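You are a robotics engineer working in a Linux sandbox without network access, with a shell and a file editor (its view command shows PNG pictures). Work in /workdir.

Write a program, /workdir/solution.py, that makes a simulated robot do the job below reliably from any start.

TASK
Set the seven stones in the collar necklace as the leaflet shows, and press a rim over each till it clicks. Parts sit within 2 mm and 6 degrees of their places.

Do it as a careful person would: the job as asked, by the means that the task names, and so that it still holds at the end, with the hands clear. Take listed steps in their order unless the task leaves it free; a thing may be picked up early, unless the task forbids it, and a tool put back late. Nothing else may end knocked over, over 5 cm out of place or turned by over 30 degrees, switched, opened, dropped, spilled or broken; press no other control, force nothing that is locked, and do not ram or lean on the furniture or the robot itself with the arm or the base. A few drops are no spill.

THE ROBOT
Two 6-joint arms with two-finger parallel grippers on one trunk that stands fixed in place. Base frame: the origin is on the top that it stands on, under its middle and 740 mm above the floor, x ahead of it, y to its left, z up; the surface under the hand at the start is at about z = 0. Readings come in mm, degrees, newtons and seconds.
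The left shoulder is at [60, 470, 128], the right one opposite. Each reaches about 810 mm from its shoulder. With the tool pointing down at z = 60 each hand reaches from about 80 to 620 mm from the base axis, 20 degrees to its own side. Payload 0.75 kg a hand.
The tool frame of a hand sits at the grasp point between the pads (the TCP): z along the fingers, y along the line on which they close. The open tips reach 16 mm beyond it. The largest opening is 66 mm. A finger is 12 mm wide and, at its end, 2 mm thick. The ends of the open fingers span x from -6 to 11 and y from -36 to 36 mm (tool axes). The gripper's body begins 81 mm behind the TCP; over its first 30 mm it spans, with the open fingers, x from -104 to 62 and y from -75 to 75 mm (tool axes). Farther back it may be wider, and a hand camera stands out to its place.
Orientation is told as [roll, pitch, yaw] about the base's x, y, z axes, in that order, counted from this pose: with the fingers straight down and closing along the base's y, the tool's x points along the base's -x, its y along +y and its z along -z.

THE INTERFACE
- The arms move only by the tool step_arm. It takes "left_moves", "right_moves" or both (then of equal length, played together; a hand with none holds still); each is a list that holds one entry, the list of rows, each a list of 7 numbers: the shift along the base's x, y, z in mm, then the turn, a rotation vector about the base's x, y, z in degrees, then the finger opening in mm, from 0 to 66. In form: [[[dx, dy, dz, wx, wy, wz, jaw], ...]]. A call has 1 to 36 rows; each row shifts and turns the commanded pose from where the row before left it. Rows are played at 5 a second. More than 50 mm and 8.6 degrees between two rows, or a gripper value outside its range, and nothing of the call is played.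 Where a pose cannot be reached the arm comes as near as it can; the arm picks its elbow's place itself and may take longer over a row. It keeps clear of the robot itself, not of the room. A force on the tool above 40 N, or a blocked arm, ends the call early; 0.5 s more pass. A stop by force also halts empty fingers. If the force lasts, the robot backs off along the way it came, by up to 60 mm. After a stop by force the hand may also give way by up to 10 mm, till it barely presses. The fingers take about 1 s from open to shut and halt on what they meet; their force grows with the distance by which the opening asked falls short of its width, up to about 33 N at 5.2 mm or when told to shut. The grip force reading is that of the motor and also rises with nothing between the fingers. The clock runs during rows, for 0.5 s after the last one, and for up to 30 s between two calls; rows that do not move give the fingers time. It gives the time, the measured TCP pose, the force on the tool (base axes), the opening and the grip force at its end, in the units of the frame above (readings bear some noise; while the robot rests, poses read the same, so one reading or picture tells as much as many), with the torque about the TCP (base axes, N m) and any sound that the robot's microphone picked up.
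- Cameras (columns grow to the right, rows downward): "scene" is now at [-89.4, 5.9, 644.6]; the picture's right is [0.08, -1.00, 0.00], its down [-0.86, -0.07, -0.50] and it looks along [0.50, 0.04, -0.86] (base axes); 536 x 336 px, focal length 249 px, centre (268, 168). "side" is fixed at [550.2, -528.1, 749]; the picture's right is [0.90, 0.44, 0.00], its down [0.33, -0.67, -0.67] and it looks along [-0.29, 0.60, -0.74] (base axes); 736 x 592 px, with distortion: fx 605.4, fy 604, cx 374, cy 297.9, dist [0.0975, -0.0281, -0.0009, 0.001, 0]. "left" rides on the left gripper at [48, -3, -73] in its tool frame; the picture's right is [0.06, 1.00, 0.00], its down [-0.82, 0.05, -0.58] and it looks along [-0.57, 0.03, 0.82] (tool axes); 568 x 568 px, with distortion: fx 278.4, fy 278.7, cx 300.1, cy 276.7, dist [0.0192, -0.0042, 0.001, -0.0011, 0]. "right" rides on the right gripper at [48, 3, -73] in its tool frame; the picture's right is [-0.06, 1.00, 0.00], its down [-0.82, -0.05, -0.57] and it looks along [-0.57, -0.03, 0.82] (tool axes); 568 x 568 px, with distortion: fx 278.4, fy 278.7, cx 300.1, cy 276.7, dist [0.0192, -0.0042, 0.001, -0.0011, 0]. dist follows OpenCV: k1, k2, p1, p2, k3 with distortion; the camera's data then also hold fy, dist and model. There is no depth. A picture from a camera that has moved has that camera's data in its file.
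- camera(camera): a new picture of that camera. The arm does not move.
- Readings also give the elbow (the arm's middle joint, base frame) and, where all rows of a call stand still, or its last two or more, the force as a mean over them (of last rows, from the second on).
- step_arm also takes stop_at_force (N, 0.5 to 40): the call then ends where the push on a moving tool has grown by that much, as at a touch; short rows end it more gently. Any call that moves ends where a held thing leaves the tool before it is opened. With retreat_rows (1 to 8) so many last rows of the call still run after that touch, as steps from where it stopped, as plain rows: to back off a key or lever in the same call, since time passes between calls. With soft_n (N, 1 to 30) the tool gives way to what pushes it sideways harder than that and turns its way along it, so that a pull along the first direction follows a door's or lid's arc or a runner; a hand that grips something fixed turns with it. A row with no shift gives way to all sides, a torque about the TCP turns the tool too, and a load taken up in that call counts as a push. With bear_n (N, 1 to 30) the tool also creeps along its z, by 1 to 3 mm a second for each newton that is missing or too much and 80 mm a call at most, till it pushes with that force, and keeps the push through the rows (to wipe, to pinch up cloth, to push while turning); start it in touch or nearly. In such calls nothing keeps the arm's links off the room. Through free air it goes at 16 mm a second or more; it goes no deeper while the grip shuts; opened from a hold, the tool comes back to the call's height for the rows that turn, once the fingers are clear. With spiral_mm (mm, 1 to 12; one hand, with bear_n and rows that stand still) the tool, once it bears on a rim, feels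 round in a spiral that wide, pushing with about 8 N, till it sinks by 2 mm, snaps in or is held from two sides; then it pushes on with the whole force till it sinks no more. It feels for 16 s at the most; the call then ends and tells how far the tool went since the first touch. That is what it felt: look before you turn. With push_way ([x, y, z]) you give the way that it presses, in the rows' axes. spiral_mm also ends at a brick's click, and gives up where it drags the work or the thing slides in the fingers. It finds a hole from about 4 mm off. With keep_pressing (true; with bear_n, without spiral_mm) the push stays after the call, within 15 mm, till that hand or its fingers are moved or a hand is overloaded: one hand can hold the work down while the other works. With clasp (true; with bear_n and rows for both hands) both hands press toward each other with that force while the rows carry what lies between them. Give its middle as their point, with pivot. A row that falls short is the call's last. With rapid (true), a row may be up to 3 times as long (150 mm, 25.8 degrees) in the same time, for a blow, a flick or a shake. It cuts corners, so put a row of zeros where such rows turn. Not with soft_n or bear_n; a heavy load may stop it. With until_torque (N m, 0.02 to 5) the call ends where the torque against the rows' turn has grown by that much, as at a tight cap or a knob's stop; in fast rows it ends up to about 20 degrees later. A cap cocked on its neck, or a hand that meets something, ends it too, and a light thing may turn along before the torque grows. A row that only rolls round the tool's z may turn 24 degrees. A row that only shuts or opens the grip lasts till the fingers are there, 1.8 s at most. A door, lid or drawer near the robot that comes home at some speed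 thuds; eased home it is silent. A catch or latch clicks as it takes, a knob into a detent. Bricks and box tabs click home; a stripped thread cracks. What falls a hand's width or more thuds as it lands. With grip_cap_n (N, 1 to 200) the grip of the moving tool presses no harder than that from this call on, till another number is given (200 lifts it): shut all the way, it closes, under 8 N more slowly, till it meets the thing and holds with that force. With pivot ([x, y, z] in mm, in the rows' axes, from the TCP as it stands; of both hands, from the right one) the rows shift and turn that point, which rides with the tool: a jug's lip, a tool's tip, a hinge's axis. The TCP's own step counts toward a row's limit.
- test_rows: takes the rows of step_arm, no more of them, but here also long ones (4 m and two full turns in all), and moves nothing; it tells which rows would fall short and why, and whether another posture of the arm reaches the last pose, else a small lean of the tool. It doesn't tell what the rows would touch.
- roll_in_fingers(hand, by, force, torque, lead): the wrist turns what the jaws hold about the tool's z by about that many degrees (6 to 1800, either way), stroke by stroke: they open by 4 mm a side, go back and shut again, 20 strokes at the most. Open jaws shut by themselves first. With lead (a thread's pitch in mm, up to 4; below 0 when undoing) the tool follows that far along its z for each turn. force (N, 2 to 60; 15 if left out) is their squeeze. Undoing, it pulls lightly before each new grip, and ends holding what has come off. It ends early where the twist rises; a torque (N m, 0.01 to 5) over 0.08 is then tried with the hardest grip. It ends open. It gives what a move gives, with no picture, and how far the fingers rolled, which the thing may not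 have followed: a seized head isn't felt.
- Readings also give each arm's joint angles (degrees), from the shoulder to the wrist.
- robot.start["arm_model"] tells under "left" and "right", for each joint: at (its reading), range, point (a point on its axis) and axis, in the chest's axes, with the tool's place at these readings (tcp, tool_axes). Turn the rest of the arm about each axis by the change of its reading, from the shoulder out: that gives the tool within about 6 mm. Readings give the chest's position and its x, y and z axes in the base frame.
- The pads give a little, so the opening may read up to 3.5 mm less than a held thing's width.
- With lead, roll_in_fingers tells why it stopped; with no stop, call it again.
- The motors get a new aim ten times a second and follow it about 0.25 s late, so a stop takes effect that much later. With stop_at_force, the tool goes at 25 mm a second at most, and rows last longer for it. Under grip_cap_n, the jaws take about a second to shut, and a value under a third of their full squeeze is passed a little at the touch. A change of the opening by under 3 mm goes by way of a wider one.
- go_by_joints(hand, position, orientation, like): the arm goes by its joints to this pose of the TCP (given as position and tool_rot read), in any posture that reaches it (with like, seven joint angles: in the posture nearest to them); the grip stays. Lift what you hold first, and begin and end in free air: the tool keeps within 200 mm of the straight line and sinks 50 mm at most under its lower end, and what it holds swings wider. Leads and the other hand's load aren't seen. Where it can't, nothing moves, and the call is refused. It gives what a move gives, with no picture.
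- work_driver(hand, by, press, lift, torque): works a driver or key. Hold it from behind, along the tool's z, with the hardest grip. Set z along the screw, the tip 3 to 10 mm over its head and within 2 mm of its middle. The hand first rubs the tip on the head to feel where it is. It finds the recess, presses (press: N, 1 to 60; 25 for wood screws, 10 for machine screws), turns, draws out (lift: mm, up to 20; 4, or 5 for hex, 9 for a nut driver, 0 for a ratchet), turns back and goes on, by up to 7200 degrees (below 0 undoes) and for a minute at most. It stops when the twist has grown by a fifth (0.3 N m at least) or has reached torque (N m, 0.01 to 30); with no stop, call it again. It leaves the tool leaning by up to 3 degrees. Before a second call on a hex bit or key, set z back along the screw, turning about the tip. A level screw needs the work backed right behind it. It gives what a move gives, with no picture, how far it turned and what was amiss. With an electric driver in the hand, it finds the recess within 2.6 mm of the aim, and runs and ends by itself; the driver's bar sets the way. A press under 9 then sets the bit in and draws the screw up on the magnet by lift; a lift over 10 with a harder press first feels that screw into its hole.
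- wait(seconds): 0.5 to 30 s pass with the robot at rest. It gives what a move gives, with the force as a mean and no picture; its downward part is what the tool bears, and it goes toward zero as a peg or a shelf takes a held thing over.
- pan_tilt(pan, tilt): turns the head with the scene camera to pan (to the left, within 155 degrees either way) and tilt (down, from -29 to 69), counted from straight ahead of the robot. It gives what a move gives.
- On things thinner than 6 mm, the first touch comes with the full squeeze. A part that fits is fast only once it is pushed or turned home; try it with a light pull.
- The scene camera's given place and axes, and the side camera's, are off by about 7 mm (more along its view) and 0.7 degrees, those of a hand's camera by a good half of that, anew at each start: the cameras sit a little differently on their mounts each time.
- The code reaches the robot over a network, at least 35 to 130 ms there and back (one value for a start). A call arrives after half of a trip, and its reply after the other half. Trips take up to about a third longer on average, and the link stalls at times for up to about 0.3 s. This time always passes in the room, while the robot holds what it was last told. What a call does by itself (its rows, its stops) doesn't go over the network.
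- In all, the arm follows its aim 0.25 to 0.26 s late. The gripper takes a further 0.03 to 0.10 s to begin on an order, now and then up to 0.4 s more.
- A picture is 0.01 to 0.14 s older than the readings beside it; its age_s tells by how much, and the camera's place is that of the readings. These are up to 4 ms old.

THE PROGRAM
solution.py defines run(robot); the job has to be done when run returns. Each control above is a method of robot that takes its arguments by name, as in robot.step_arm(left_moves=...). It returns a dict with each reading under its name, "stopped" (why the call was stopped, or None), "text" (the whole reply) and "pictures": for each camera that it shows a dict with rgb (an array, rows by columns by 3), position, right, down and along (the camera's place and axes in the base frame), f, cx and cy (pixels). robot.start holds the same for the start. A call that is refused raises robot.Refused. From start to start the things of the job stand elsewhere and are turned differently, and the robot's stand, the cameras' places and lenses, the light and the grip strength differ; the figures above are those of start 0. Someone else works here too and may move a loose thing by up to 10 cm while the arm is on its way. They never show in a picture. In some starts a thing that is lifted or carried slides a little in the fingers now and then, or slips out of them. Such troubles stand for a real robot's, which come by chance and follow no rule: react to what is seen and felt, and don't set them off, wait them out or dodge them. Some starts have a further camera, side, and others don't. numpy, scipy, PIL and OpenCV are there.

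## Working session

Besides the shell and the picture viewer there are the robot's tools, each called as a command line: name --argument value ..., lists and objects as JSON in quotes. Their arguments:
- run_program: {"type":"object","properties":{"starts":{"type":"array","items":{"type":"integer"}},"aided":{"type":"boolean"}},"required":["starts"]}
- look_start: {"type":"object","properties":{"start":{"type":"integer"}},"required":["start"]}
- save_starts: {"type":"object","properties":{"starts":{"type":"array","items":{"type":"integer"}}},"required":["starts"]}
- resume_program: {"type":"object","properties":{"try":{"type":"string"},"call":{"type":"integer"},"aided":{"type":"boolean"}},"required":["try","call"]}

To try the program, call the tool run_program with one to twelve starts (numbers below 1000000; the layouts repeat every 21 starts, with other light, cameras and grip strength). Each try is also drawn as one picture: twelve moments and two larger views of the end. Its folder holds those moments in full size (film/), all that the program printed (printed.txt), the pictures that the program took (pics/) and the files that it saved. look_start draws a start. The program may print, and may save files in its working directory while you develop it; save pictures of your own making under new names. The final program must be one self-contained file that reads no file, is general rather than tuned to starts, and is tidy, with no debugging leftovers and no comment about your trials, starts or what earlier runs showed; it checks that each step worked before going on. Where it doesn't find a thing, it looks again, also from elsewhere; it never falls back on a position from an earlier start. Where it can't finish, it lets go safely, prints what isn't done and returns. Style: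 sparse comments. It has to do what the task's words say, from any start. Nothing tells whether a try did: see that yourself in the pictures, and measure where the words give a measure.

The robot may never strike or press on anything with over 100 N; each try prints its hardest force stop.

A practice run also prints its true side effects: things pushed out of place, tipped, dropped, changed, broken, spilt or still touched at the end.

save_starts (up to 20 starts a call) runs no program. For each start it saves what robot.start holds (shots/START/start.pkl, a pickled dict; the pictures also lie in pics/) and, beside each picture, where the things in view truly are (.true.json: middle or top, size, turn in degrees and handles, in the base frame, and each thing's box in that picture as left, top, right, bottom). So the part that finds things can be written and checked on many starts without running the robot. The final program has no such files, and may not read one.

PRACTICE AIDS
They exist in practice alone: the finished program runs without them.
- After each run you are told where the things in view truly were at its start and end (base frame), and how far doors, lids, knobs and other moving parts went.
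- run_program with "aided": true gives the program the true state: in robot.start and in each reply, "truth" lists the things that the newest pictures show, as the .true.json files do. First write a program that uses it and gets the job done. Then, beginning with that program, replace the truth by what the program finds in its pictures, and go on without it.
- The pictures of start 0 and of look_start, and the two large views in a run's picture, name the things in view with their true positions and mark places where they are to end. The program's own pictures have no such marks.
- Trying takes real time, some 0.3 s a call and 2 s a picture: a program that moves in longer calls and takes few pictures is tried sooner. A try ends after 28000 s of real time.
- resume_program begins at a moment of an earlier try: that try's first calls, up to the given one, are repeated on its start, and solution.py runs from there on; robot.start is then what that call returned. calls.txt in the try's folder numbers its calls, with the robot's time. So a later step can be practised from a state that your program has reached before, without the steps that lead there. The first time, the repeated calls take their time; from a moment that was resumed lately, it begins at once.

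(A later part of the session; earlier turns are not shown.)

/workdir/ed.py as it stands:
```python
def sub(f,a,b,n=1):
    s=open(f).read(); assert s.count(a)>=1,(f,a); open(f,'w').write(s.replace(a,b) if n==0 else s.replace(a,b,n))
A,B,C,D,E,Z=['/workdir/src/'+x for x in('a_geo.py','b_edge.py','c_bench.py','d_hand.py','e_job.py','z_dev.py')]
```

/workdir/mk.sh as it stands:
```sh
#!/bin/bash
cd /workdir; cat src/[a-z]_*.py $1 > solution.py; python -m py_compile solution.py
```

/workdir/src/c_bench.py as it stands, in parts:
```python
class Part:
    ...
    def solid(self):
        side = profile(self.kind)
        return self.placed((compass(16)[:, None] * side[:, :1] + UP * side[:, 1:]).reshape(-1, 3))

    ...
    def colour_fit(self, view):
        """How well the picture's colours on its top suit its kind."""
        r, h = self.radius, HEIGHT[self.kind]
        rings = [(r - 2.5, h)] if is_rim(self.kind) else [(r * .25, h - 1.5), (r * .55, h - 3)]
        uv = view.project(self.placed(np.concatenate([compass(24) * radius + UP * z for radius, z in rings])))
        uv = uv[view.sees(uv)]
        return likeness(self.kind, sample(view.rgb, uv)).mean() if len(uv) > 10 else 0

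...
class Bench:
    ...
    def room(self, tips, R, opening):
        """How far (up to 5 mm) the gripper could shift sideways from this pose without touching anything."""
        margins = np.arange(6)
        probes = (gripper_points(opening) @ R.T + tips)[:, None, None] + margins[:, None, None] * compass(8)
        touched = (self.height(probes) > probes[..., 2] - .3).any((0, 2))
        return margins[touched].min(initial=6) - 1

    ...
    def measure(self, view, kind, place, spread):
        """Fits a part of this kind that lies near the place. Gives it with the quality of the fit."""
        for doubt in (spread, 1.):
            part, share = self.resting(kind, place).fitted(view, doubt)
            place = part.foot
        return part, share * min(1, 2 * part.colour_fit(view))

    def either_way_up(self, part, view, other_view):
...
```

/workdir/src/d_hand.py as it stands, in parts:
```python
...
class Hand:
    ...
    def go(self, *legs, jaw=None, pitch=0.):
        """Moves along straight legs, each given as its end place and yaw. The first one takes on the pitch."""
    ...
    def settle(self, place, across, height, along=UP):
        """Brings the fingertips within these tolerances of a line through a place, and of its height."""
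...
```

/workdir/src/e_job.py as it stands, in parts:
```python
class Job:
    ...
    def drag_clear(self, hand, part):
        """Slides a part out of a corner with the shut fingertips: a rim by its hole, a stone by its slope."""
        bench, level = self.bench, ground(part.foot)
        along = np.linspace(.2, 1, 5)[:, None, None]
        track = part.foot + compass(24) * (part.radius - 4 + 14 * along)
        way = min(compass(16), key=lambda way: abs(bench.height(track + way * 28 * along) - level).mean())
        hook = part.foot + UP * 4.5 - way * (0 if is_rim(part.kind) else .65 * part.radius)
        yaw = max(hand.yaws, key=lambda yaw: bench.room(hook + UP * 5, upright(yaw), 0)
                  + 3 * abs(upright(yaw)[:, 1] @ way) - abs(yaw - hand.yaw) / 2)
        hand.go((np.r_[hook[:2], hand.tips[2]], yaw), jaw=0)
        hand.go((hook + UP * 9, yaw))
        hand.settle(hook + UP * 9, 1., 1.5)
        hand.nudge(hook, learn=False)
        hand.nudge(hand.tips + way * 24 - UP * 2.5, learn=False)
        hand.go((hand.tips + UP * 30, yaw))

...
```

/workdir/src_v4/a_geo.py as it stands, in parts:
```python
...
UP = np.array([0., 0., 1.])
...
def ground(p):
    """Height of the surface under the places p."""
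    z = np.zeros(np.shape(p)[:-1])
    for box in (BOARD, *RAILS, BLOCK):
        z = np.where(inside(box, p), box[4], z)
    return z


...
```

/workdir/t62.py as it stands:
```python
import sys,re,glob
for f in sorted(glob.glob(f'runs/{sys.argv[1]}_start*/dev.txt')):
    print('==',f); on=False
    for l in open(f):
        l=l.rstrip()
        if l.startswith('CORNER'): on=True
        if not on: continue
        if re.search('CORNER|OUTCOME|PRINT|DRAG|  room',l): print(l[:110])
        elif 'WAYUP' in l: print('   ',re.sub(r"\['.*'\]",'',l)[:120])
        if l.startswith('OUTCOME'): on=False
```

run_program --starts '[0,3,7,10]' --aided true

```text
start 0: the program ran to its end; ended at 605 s after 266 calls; force stops 0; side effects: none; picture: runs/023_start0/film.png
truly, at the start (base frame, mm): turquoise cabochon middle [186.0, 225.0, 14.0], turned -118.0 degrees; carnelian cabochon middle [340.0, 248.0, 22.0], turned 127.0 degrees; carnelian cabochon middle [340.0, 124.0, 22.0], turned 164.0 degrees; moonstone cabochon middle [250.0, 209.0, 22.0], turned -159.0 degrees; moonstone cabochon middle [250.0, 117.0, 22.0], turned -122.0 degrees; lapis cabochon middle [250.0, 163.0, 22.0], turned -85.0 degrees; lapis cabochon middle [250.0, 255.0, 22.0], turned -48.0 degrees; large bezel rim middle [340.0, -226.0, 20.0], turned 90.0 degrees; medium bezel rim middle [340.0, -164.0, 20.0], turned 90.0 degrees; medium bezel rim middle [340.0, -288.0, 20.0], turned 90.0 degrees; small bezel rim middle [250.0, -295.0, 20.0], turned 90.0 degrees; small bezel rim middle [250.0, -249.0, 20.0], turned 90.0 degrees; small bezel rim middle [250.0, -203.0, 20.0], turned 90.0 degrees; small bezel rim middle [250.0, -157.0, 20.0], turned 90.0 degrees; collar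 setting block middle [285.0, -20.0, 24.0], turned -90.0 degrees; green work board middle [325.0, -20.0, 8.0], turned -90.0 degrees
truly, at the end (base frame, mm): turquoise cabochon middle [186.0, 225.0, 14.0], turned -118.0 degrees; carnelian cabochon middle [340.0, 248.0, 22.0], turned 127.0 degrees; carnelian cabochon middle [339.0, 125.0, 22.0], turned -97.0 degrees; moonstone cabochon middle [250.0, 209.0, 22.0], turned -159.0 degrees; moonstone cabochon middle [248.0, 119.0, 22.0], turned -51.0 degrees; lapis cabochon middle [248.0, 165.0, 22.0], turned -74.0 degrees; lapis cabochon middle [250.0, 255.0, 22.0], turned -48.0 degrees; large bezel rim middle [223.0, -153.0, 20.0], turned 64.0 degrees; medium bezel rim middle [340.0, -164.0, 20.0], turned 90.0 degrees; medium bezel rim middle [340.0, -288.0, 20.0], turned 90.0 degrees; small bezel rim middle [250.0, -295.0, 20.0], turned 90.0 degrees; small bezel rim middle [250.0, -249.0, 20.0], turned 90.0 degrees; small bezel rim middle [250.0, -203.0, 20.0], turned 90.0 degrees; small bezel rim middle [249.0, -160.0, 20.0], turned 32.0 degrees; purple cloth middle [327.0, -473.0, 0.0], its own corners [[199.0, -343.0, 1.0], [195.0, -592.0, 1.0], [447.0, -599.0, 1.0], [451.0, -350.0, 2.0]], 100% lying open; collar setting block middle [286.0, -22.0, 24.0], turned -90.0 degrees
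there was no room for the fingers round the small rim
there was no room for the fingers round the large rim
there was no room for the fingers round the large rim
there was no room for the fingers round the large rim
there was no room for the fingers round the large rim
there was no room for the fingers round the lapis
there was no room for the fingers round the lapis
there was no room for the fingers round the moonstone
there was no room for the fingers round the carnelian
END calls 266 pics 70 sim 605 real 723 cpu 50

start 3: the program ran to its end; ended at 375 s after 166 calls; force stops 0; side effects: none; picture: runs/023_start3/film.png
truly, at the start (base frame, mm): turquoise cabochon middle [410.0, 306.0, 14.0], turned -55.0 degrees; carnelian cabochon middle [340.0, 348.0, 22.0], turned 127.0 degrees; carnelian cabochon middle [340.0, 224.0, 22.0], turned 164.0 degrees; moonstone cabochon middle [250.0, 309.0, 22.0], turned -159.0 degrees; moonstone cabochon middle [250.0, 217.0, 22.0], turned -122.0 degrees; lapis cabochon middle [250.0, 263.0, 22.0], turned -85.0 degrees; lapis cabochon middle [250.0, 355.0, 22.0], turned -48.0 degrees; large bezel rim middle [340.0, -126.0, 20.0], turned 90.0 degrees; medium bezel rim middle [340.0, -64.0, 20.0], turned 90.0 degrees; medium bezel rim middle [340.0, -188.0, 20.0], turned 90.0 degrees; small bezel rim middle [250.0, -195.0, 20.0], turned 90.0 degrees; small bezel rim middle [250.0, -149.0, 20.0], turned 90.0 degrees; small bezel rim middle [250.0, -103.0, 20.0], turned 90.0 degrees; small bezel rim middle [250.0, -57.0, 20.0], turned 90.0 degrees; collar setting block middle [285.0, 80.0, 24.0], turned -90.0 degrees; green work board middle [325.0, 80.0, 8.0], turned -90.0 degrees
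truly, at the end (base frame, mm): turquoise cabochon middle [409.0, 309.0, 14.0], turned 80.0 degrees; carnelian cabochon middle [340.0, 348.0, 22.0], turned 127.0 degrees; carnelian cabochon middle [338.0, 226.0, 22.0], turned -140.0 degrees; moonstone cabochon middle [250.0, 309.0, 22.0], turned -159.0 degrees; moonstone cabochon middle [250.0, 217.0, 22.0], turned -122.0 degrees; lapis cabochon middle [247.0, 266.0, 22.0], turned -63.0 degrees; lapis cabochon middle [250.0, 355.0, 22.0], turned -48.0 degrees; large bezel rim middle [340.0, -126.0, 20.0], turned 90.0 degrees; medium bezel rim middle [340.0, -64.0, 20.0], turned 90.0 degrees; medium bezel rim middle [340.0, -188.0, 20.0], turned 90.0 degrees; small bezel rim middle [250.0, -195.0, 20.0], turned 90.0 degrees; small bezel rim middle [250.0, -149.0, 20.0], turned 90.0 degrees; small bezel rim middle [250.0, -103.0, 20.0], turned 90.0 degrees; small bezel rim middle [250.0, -57.0, 20.0], turned 90.0 degrees; purple cloth middle [327.0, -374.0, 0.0], its own corners [[199.0, -243.0, 1.0], [194.0, -492.0, 1.0], [447.0, -499.0, 1.0], [451.0, -250.0, 2.0]], 100% lying open; collar setting block middle [285.0, 79.0, 24.0], turned -90.0 degrees
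there was no room for the fingers round the carnelian
the medium rim is no longer where it was
there was no room for the fingers round the turquoise
the small rim is no longer where it was
there was no room for the fingers round the lapis
END calls 166 pics 48 sim 375 real 461 cpu 32

start 7: the program ran to its end; ended at 416 s after 178 calls; force stops 0; side effects: none; picture: runs/023_start7/film.png
truly, at the start (base frame, mm): turquoise cabochon middle [202.0, 117.0, 6.0], turned -94.0 degrees; carnelian cabochon middle [390.0, 248.0, 22.0], turned 127.0 degrees; carnelian cabochon middle [390.0, 124.0, 22.0], turned 164.0 degrees; moonstone cabochon middle [300.0, 209.0, 22.0], turned -159.0 degrees; moonstone cabochon middle [300.0, 117.0, 22.0], turned -122.0 degrees; lapis cabochon middle [300.0, 163.0, 22.0], turned -85.0 degrees; lapis cabochon middle [300.0, 255.0, 22.0], turned -48.0 degrees; large bezel rim middle [390.0, -226.0, 20.0], turned 90.0 degrees; medium bezel rim middle [390.0, -164.0, 20.0], turned 90.0 degrees; medium bezel rim middle [390.0, -288.0, 20.0], turned 90.0 degrees; small bezel rim middle [300.0, -295.0, 20.0], turned 90.0 degrees; small bezel rim middle [300.0, -249.0, 20.0], turned 90.0 degrees; small bezel rim middle [300.0, -203.0, 20.0], turned 90.0 degrees; small bezel rim middle [300.0, -157.0, 20.0], turned 90.0 degrees; collar setting block middle [335.0, -20.0, 24.0], turned -90.0 degrees; green work board middle [375.0, -20.0, 8.0], turned -90.0 degrees
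truly, at the end (base frame, mm): turquoise cabochon middle [315.0, 162.0, 16.0], turned 100.0 degrees; carnelian cabochon middle [390.0, 248.0, 22.0], turned 127.0 degrees; carnelian cabochon middle [390.0, 124.0, 22.0], turned 164.0 degrees; moonstone cabochon middle [300.0, 209.0, 22.0], turned -159.0 degrees; moonstone cabochon middle [298.0, 118.0, 22.0], turned -50.0 degrees; lapis cabochon middle [269.0, 167.0, 14.0], turned -110.0 degrees; lapis cabochon middle [300.0, 255.0, 22.0], turned -48.0 degrees; large bezel rim middle [388.0, -228.0, 20.0], turned 31.0 degrees; medium bezel rim middle [390.0, -164.0, 20.0], turned 90.0 degrees; medium bezel rim middle [390.0, -288.0, 20.0], turned 90.0 degrees; small bezel rim middle [300.0, -295.0, 20.0], turned 90.0 degrees; small bezel rim middle [300.0, -249.0, 20.0], turned 90.0 degrees; small bezel rim middle [300.0, -203.0, 20.0], turned 90.0 degrees; small bezel rim middle [300.0, -156.0, 20.0], turned 89.0 degrees; purple cloth middle [377.0, -474.0, 0.0], its own corners [[249.0, -343.0, 1.0], [244.0, -592.0, 1.0], [497.0, -599.0, 1.0], [501.0, -350.0, 2.0]], 100% lying open; collar setting block middle [335.0, -20.0, 24.0], turned -90.0 degrees
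there was no room for the fingers round the moonstone
there was no room for the fingers round the turquoise
the lapis is no longer where it was
there was no room for the fingers round the large rim
there was no room for the fingers round the large rim
the small rim is no longer where it was
END calls 178 pics 52 sim 416 real 513 cpu 33

start 10: the program ran to its end; ended at 510 s after 223 calls; force stops 0; side effects: none; picture: runs/023_start10/film.png
truly, at the start (base frame, mm): turquoise cabochon middle [338.0, 425.0, 6.0], turned 159.0 degrees; carnelian cabochon middle [340.0, 348.0, 22.0], turned 127.0 degrees; carnelian cabochon middle [340.0, 224.0, 22.0], turned 164.0 degrees; moonstone cabochon middle [250.0, 309.0, 22.0], turned -159.0 degrees; moonstone cabochon middle [250.0, 217.0, 22.0], turned -122.0 degrees; lapis cabochon middle [250.0, 263.0, 22.0], turned -85.0 degrees; lapis cabochon middle [250.0, 355.0, 22.0], turned -48.0 degrees; large bezel rim middle [340.0, -126.0, 20.0], turned 90.0 degrees; medium bezel rim middle [340.0, -64.0, 20.0], turned 90.0 degrees; medium bezel rim middle [340.0, -188.0, 20.0], turned 90.0 degrees; small bezel rim middle [250.0, -195.0, 20.0], turned 90.0 degrees; small bezel rim middle [250.0, -149.0, 20.0], turned 90.0 degrees; small bezel rim middle [250.0, -103.0, 20.0], turned 90.0 degrees; small bezel rim middle [250.0, -57.0, 20.0], turned 90.0 degrees; purple cloth middle [327.0, -374.0, 0.0], its own corners [[199.0, -243.0, 1.0], [194.0, -492.0, 1.0], [447.0, -499.0, 1.0], [451.0, -250.0, 2.0]], 100% lying open; collar setting block middle [285.0, 80.0, 24.0], turned -90.0 degrees
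truly, at the end (base frame, mm): turquoise cabochon middle [216.0, 284.0, 14.0], turned 105.0 degrees; carnelian cabochon middle [340.0, 348.0, 22.0], turned 127.0 degrees; carnelian cabochon middle [297.0, 243.0, 14.0], turned -3.0 degrees; moonstone cabochon middle [250.0, 309.0, 22.0], turned -159.0 degrees; moonstone cabochon middle [250.0, 217.0, 22.0], turned -122.0 degrees; lapis cabochon middle [250.0, 263.0, 22.0], turned -85.0 degrees; lapis cabochon middle [250.0, 355.0, 22.0], turned -48.0 degrees; large bezel rim middle [339.0, -127.0, 20.0], turned 73.0 degrees; medium bezel rim middle [341.0, -65.0, 20.0], turned -34.0 degrees; medium bezel rim middle [340.0, -188.0, 20.0], turned 90.0 degrees; small bezel rim middle [250.0, -195.0, 20.0], turned 90.0 degrees; small bezel rim middle [250.0, -149.0, 20.0], turned 90.0 degrees; small bezel rim middle [250.0, -103.0, 20.0], turned 90.0 degrees; small bezel rim middle [249.0, -57.0, 20.0], turned 90.0 degrees; purple cloth middle [327.0, -374.0, 0.0], its own corners [[199.0, -243.0, 1.0], [194.0, -492.0, 1.0], [447.0, -499.0, 1.0], [451.0, -250.0, 2.0]], 100% lying open; collar setting block middle [285.0, 81.0, 24.0], turned -90.0 degrees
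there was no room for the fingers round the turquoise
the lapis is no longer where it was
there was no room for the fingers round the large rim
there was no room for the fingers round the large rim
there was no room for the fingers round the medium rim
there was no room for the fingers round the medium rim
there was no room for the fingers round the carnelian
the carnelian slipped out of the fingers
END calls 223 pics 62 sim 510 real 620 cpu 41
```

```bash
cd /workdir; grep -h OUTCOME runs/023_start*/dev.txt | sort | uniq -c; python t62.py 023 | grep -A14 "CORNER large" | head -16;  grep -A7 "DRAG_CLEAR right large" runs/023_start0/dev.txt | grep -E "DRAG|move" | cut -c1-130 | head -16; grep -B3 -A3 "no longer" runs/023_start3/dev.txt | grep -E "PICK|look|PRINT" | cut -c1-120; grep "CORNER" runs/023_start3/dev.txt
```

```text
      1 OUTCOME failed large rim
      3 OUTCOME picked carnelian try 1
      1 OUTCOME picked lapis try 1
      1 OUTCOME picked lapis try 2
      2 OUTCOME picked large rim try 2
      1 OUTCOME picked medium rim try 2
      2 OUTCOME picked moonstone try 1
      1 OUTCOME picked small rim try 1
      3 OUTCOME picked turquoise try 1
CORNER large rim [ -61. -128.    8.]
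      WAYUP large rim [ -58. -128.   17.] mt29 UP  truth-model [ -1.78   1.64 -10.88] tilt 28
81 t=170 DRAG_CLEAR right large rim [ -58.22 -127.64   16.88]
PRINT there was no room for the fingers round the large rim
      WAYUP large rim [ -59. -128.   17.] mt29 UP  truth-model [ -1.5    0.79 -10.88] tilt 28
94 t=200 DRAG_CLEAR right large rim [ -58.5  -127.79   16.88]
PRINT there was no room for the fingers round the large rim
      WAYUP large rim [ -59. -129.   16.] mt28 UP  truth-model [-2.1   1.21 -9.5 ] tilt 27
108 t=231 DRAG_CLEAR right large rim [ -58.9  -129.21   16.5 ]
PRINT there was no room for the fingers round the large rim
      WAYUP large rim [ -59. -129.   16.] mt28 UP  truth-model [-2.17  1.2  -9.5 ] tilt 27
121 t=259 DRAG_CLEAR right large rim [ -58.83 -129.2    16.5 ]
PRINT there was no room for the fingers round the large rim
OUTCOME failed large rim
CORNER lapis [-54. 121.   8.]
--
81 t=170 DRAG_CLEAR right large rim [ -58.22 -127.64   16.88] 
    82 move r go d=3.1 miss [ 0.4   0.99 -0.39] F [4.3, 4.6, -2.0] reach 372 
    83 move r go d=11.2 miss [-0.03 -0.94  0.2 ] F [-3.5, -3.1, -3.6] reach 372 
    84 move r nudge d=9.3 miss [0.67 0.78 1.19] F [2.1, 5.2, -0.3] reach 372 contact
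    85 move r nudge d=24.2 miss [-0.34 -0.17  0.2 ] F [-1.0, -0.6, -3.5] reach 354 contact
    86 move r go d=30.0 miss [ 0.13 -0.2   0.72] F [1.3, 1.5, -1.8] reach 354 
94 t=200 DRAG_CLEAR right large rim [ -58.5  -127.79   16.88] 
    95 move r go d=2.0 miss [0.27 1.26 0.47] F [1.2, 3.1, -0.2] reach 371 
    96 move r go d=12.2 miss [-0.71 -0.97  0.06] F [-1.8, -2.6, -2.9] reach 371 
    97 move r nudge d=1.2 miss [-0.59 -0.13  0.12] F [2.8, 3.5, -0.5] reach 371 
    98 move r nudge d=9.2 miss [-0.52  0.08  0.96] F [-0.7, -1.4, -2.4] reach 371 contact
    99 move r nudge d=24.2 miss [-0.19  0.04  0.57] F [-0.4, 1.1, -1.5] reach 353 contact
    100 move r go d=30.0 miss [ 0.62 -0.35  0.56] F [1.9, 1.0, -1.8] reach 353 
108 t=231 DRAG_CLEAR right large rim [ -58.9  -129.21   16.5 ] 
    109 move r go d=4.2 miss [0.29 0.74 0.26] F [0.7, -0.3, -3.3] reach 370 
    110 move r go d=11.1 miss [-0.71 -0.23 -0.48] F [-1.0, -0.4, -2.8] reach 370 
  71 look r  tips [ -10.82 -113.85   44.26] yaw 90 lean [-0.28 -0.07] corr [ 6.82 -5.55 -0.6 ] 466 0.72 blk [-0.37 -1.23
PRINT the medium rim is no longer where it was
  121 look r  tips [ -24.83 -109.91   43.64] yaw 75 lean [0.08 0.16] corr [ 0.55 -0.09 -0.5 ] 341 0.62 blk [-0.4 -1.2 -0
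PRINT the small rim is no longer where it was
CORNER carnelian [-58. 123.   8.]
CORNER turquoise [ -9. 126.   8.]
CORNER lapis [-55. 122.   8.]
```

```bash
cd /workdir; for s in 3 7 10; do grep -B8 "PRINT.*no longer" runs/023_start$s/dev.txt | grep -E "PICK" | cut -c1-120; done; grep -m6 -E "survey" runs/023_start3/dev.txt | cut -c1-420;  for s in 3 7 10; do grep -B8 "PRINT.*no longer" runs/022_start$s/dev.txt | grep -E "PICK" | cut -c1-120; done
```

```text
68 t=139 PICK right medium rim [ -17.92 -108.63    8.  ] 
118 t=261 PICK right small rim [ -24.34 -109.54    8.  ] 
112 t=250 PICK left lapis [-35.06 183.18  16.2 ] 
171 t=393 PICK left small rim [-15.6  108.88   8.  ] 
68 t=142 PICK left lapis [-35.06 183.05  16.2 ] 
  survey () [0, 0, 0, 0, 0, 0, 0] [('small ', -35, -275, 16, 0), ('small ', -35, -183, 16, 0), ('small ', -35, -137, 16, 0), ('small ', -35, -229, 16, 0), ('large ', 55, -206, 16, 0), ('medium', 55, -268, 16, 0)]
  survey () [0, 0, 0, 0, 0, 0, 0] [('lapis', -35, 275, 16, 0), ('moonst', -35, 229, 16, 0), ('lapis', -35, 183, 16, 0), ('carnel', 56, 268, 16, 0), ('small ', -35, -275, 16, 0), ('moonst', -35, 137, 16, 0), ('small ', -35, -183, 16, 0), ('small ', -35, -137, 16, 0), ('small ', -35, -229, 16, 0), ('large ', 55, -206, 16, 0), ('turquo', 125, 226, 8, 0), ('medium', 55, -268, 16, 0)]
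  survey () [0, 0, 0, 0, 0, 0, 0] [('lapis', -35, 275, 16, 0), ('moonst', -35, 229, 16, 0), ('lapis', -35, 183, 16, 0), ('carnel', 56, 268, 16, 0), ('small ', -35, -229, 16, 0), ('small ', -35, -275, 16, 0), ('small ', -35, -183, 16, 0), ('moonst', -35, 137, 16, 0), ('small ', -35, -137, 16, 0), ('medium', 55, -268, 16, 0), ('large ', 55, -206, 16, 0), ('medium', 55, -144, 16, 0), ('turquo', 125, 226, 8, 0)]
  survey () [0, 0, 0, 0, 0, 0, 0] [('moonst', -35, 229, 16, 0), ('lapis', -35, 275, 16, 0), ('lapis', -35, 183, 16, 0), ('moonst', -35, 137, 16, 0), ('carnel', 55, 268, 16, 0), ('small ', -35, -229, 16, 0), ('carnel', 56, 144, 16, 0), ('small ', -35, -275, 16, 0), ('small ', -35, -183, 16, 0), ('small ', -35, -137, 16, 0), ('medium', 55, -268, 16, 0), ('turquo', 125, 226, 8, 0), ('large ', 55, -206, 16, 0), ('medium'
  survey () [0, 0, 0, 0, 0, 0, 0] [('lapis', -35, 183, 16, 0), ('carnel', -61, 123, 8, 0), ('moonst', -35, 137, 16, 0), ('moonst', -35, 229, 16, 0), ('lapis', -35, 275, 16, 0), ('carnel', 55, 268, 16, 0), ('small ', -35, -229, 16, 0), ('small ', -35, -275, 16, 0), ('small ', -35, -183, 16, 0), ('small ', -35, -137, 16, 0), ('medium', 55, -268, 16, 0), ('turquo', 125, 226, 8, 0), ('large ', 55, -206, 16, 0), ('medium'
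  survey () [0, 0, 0, 0, 0, 0, 0] [('lapis', -35, 183, 16, 0), ('moonst', -35, 137, 16, 0), ('carnel', -67, 142, 8, 0), ('moonst', -35, 230, 16, 0), ('lapis', -35, 275, 16, 0), ('carnel', 55, 268, 16, 0), ('small ', -35, -229, 16, 0), ('small ', -35, -275, 16, 0), ('small ', -35, -183, 16, 0), ('small ', -35, -137, 16, 0), ('turquo', 125, 226, 8, 0), ('medium', 55, -268, 16, 0), ('large ', 55, -206, 16, 0), ('medium'
243 t=574 PICK right small rim [ -33.08 -105.1    31.3 ] 
153 t=343 PICK left lapis [-24.1  112.6   29.48] 
172 t=397 PICK left lapis [-24.13 112.59  29.73] 
163 t=357 PICK right large rim [ -10.67 -127.83    8.  ] 
172 t=377 PICK right large rim [  -9.88 -128.39    8.  ] 
181 t=397 PICK right large rim [  -9.41 -128.14    8.  ] 
190 t=417 PICK right large rim [ -10.17 -128.05    8.  ] 
```

```bash
cd /workdir; cat > e9.py <<'EOF'
from ed import *
sub(E,"hook = part.foot + UP * 4.5 - way * (0 if","hook = np.r_[part.foot[:2], level + 4.5] - way * (0 if")
sub(E,"""        hand.go((hook + UP * 9, yaw))
        hand.settle(hook + UP * 9, 1., 1.5)
""","""        hand.go((above, yaw))
        hand.settle(above, 1., 1.5)
""")
sub(E,"""        yaw = max(hand.yaws, key=lambda yaw: bench.room(hook""","""        above = np.r_[hook[:2], part.foot[2] + 13.5]
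        yaw = max(hand.yaws, key=lambda yaw: bench.room(hook""")
sub(C,"""        return part, share * min(1, 2 * part.colour_fit(view))
""","""        buried = (ground(part.solid()) > part.solid()[:, 2] + 3).mean()
        return part, share * min(1, 2 * part.colour_fit(view)) * (buried < .3)
""")
EOF
python e9.py; ./mk.sh; cat > sm.sh <<'EOF'
#!/bin/bash
for d in runs/$1_start*; do echo "$(basename $d | cut -d_ -f2): $(grep -hE 'PRINT' $d/dev.txt | sed 's/PRINT //' | cut -c1-90 | uniq -c | sed 's/^ *//; s/^1 //' | tr '\n' '|') room $(grep -h '  room' $d/dev.txt | awk '{print $2}' | sort -n | head -2 | tr '\n' ' ')"; done
EOF
chmod +x sm.sh
```

```text
(no output)
```

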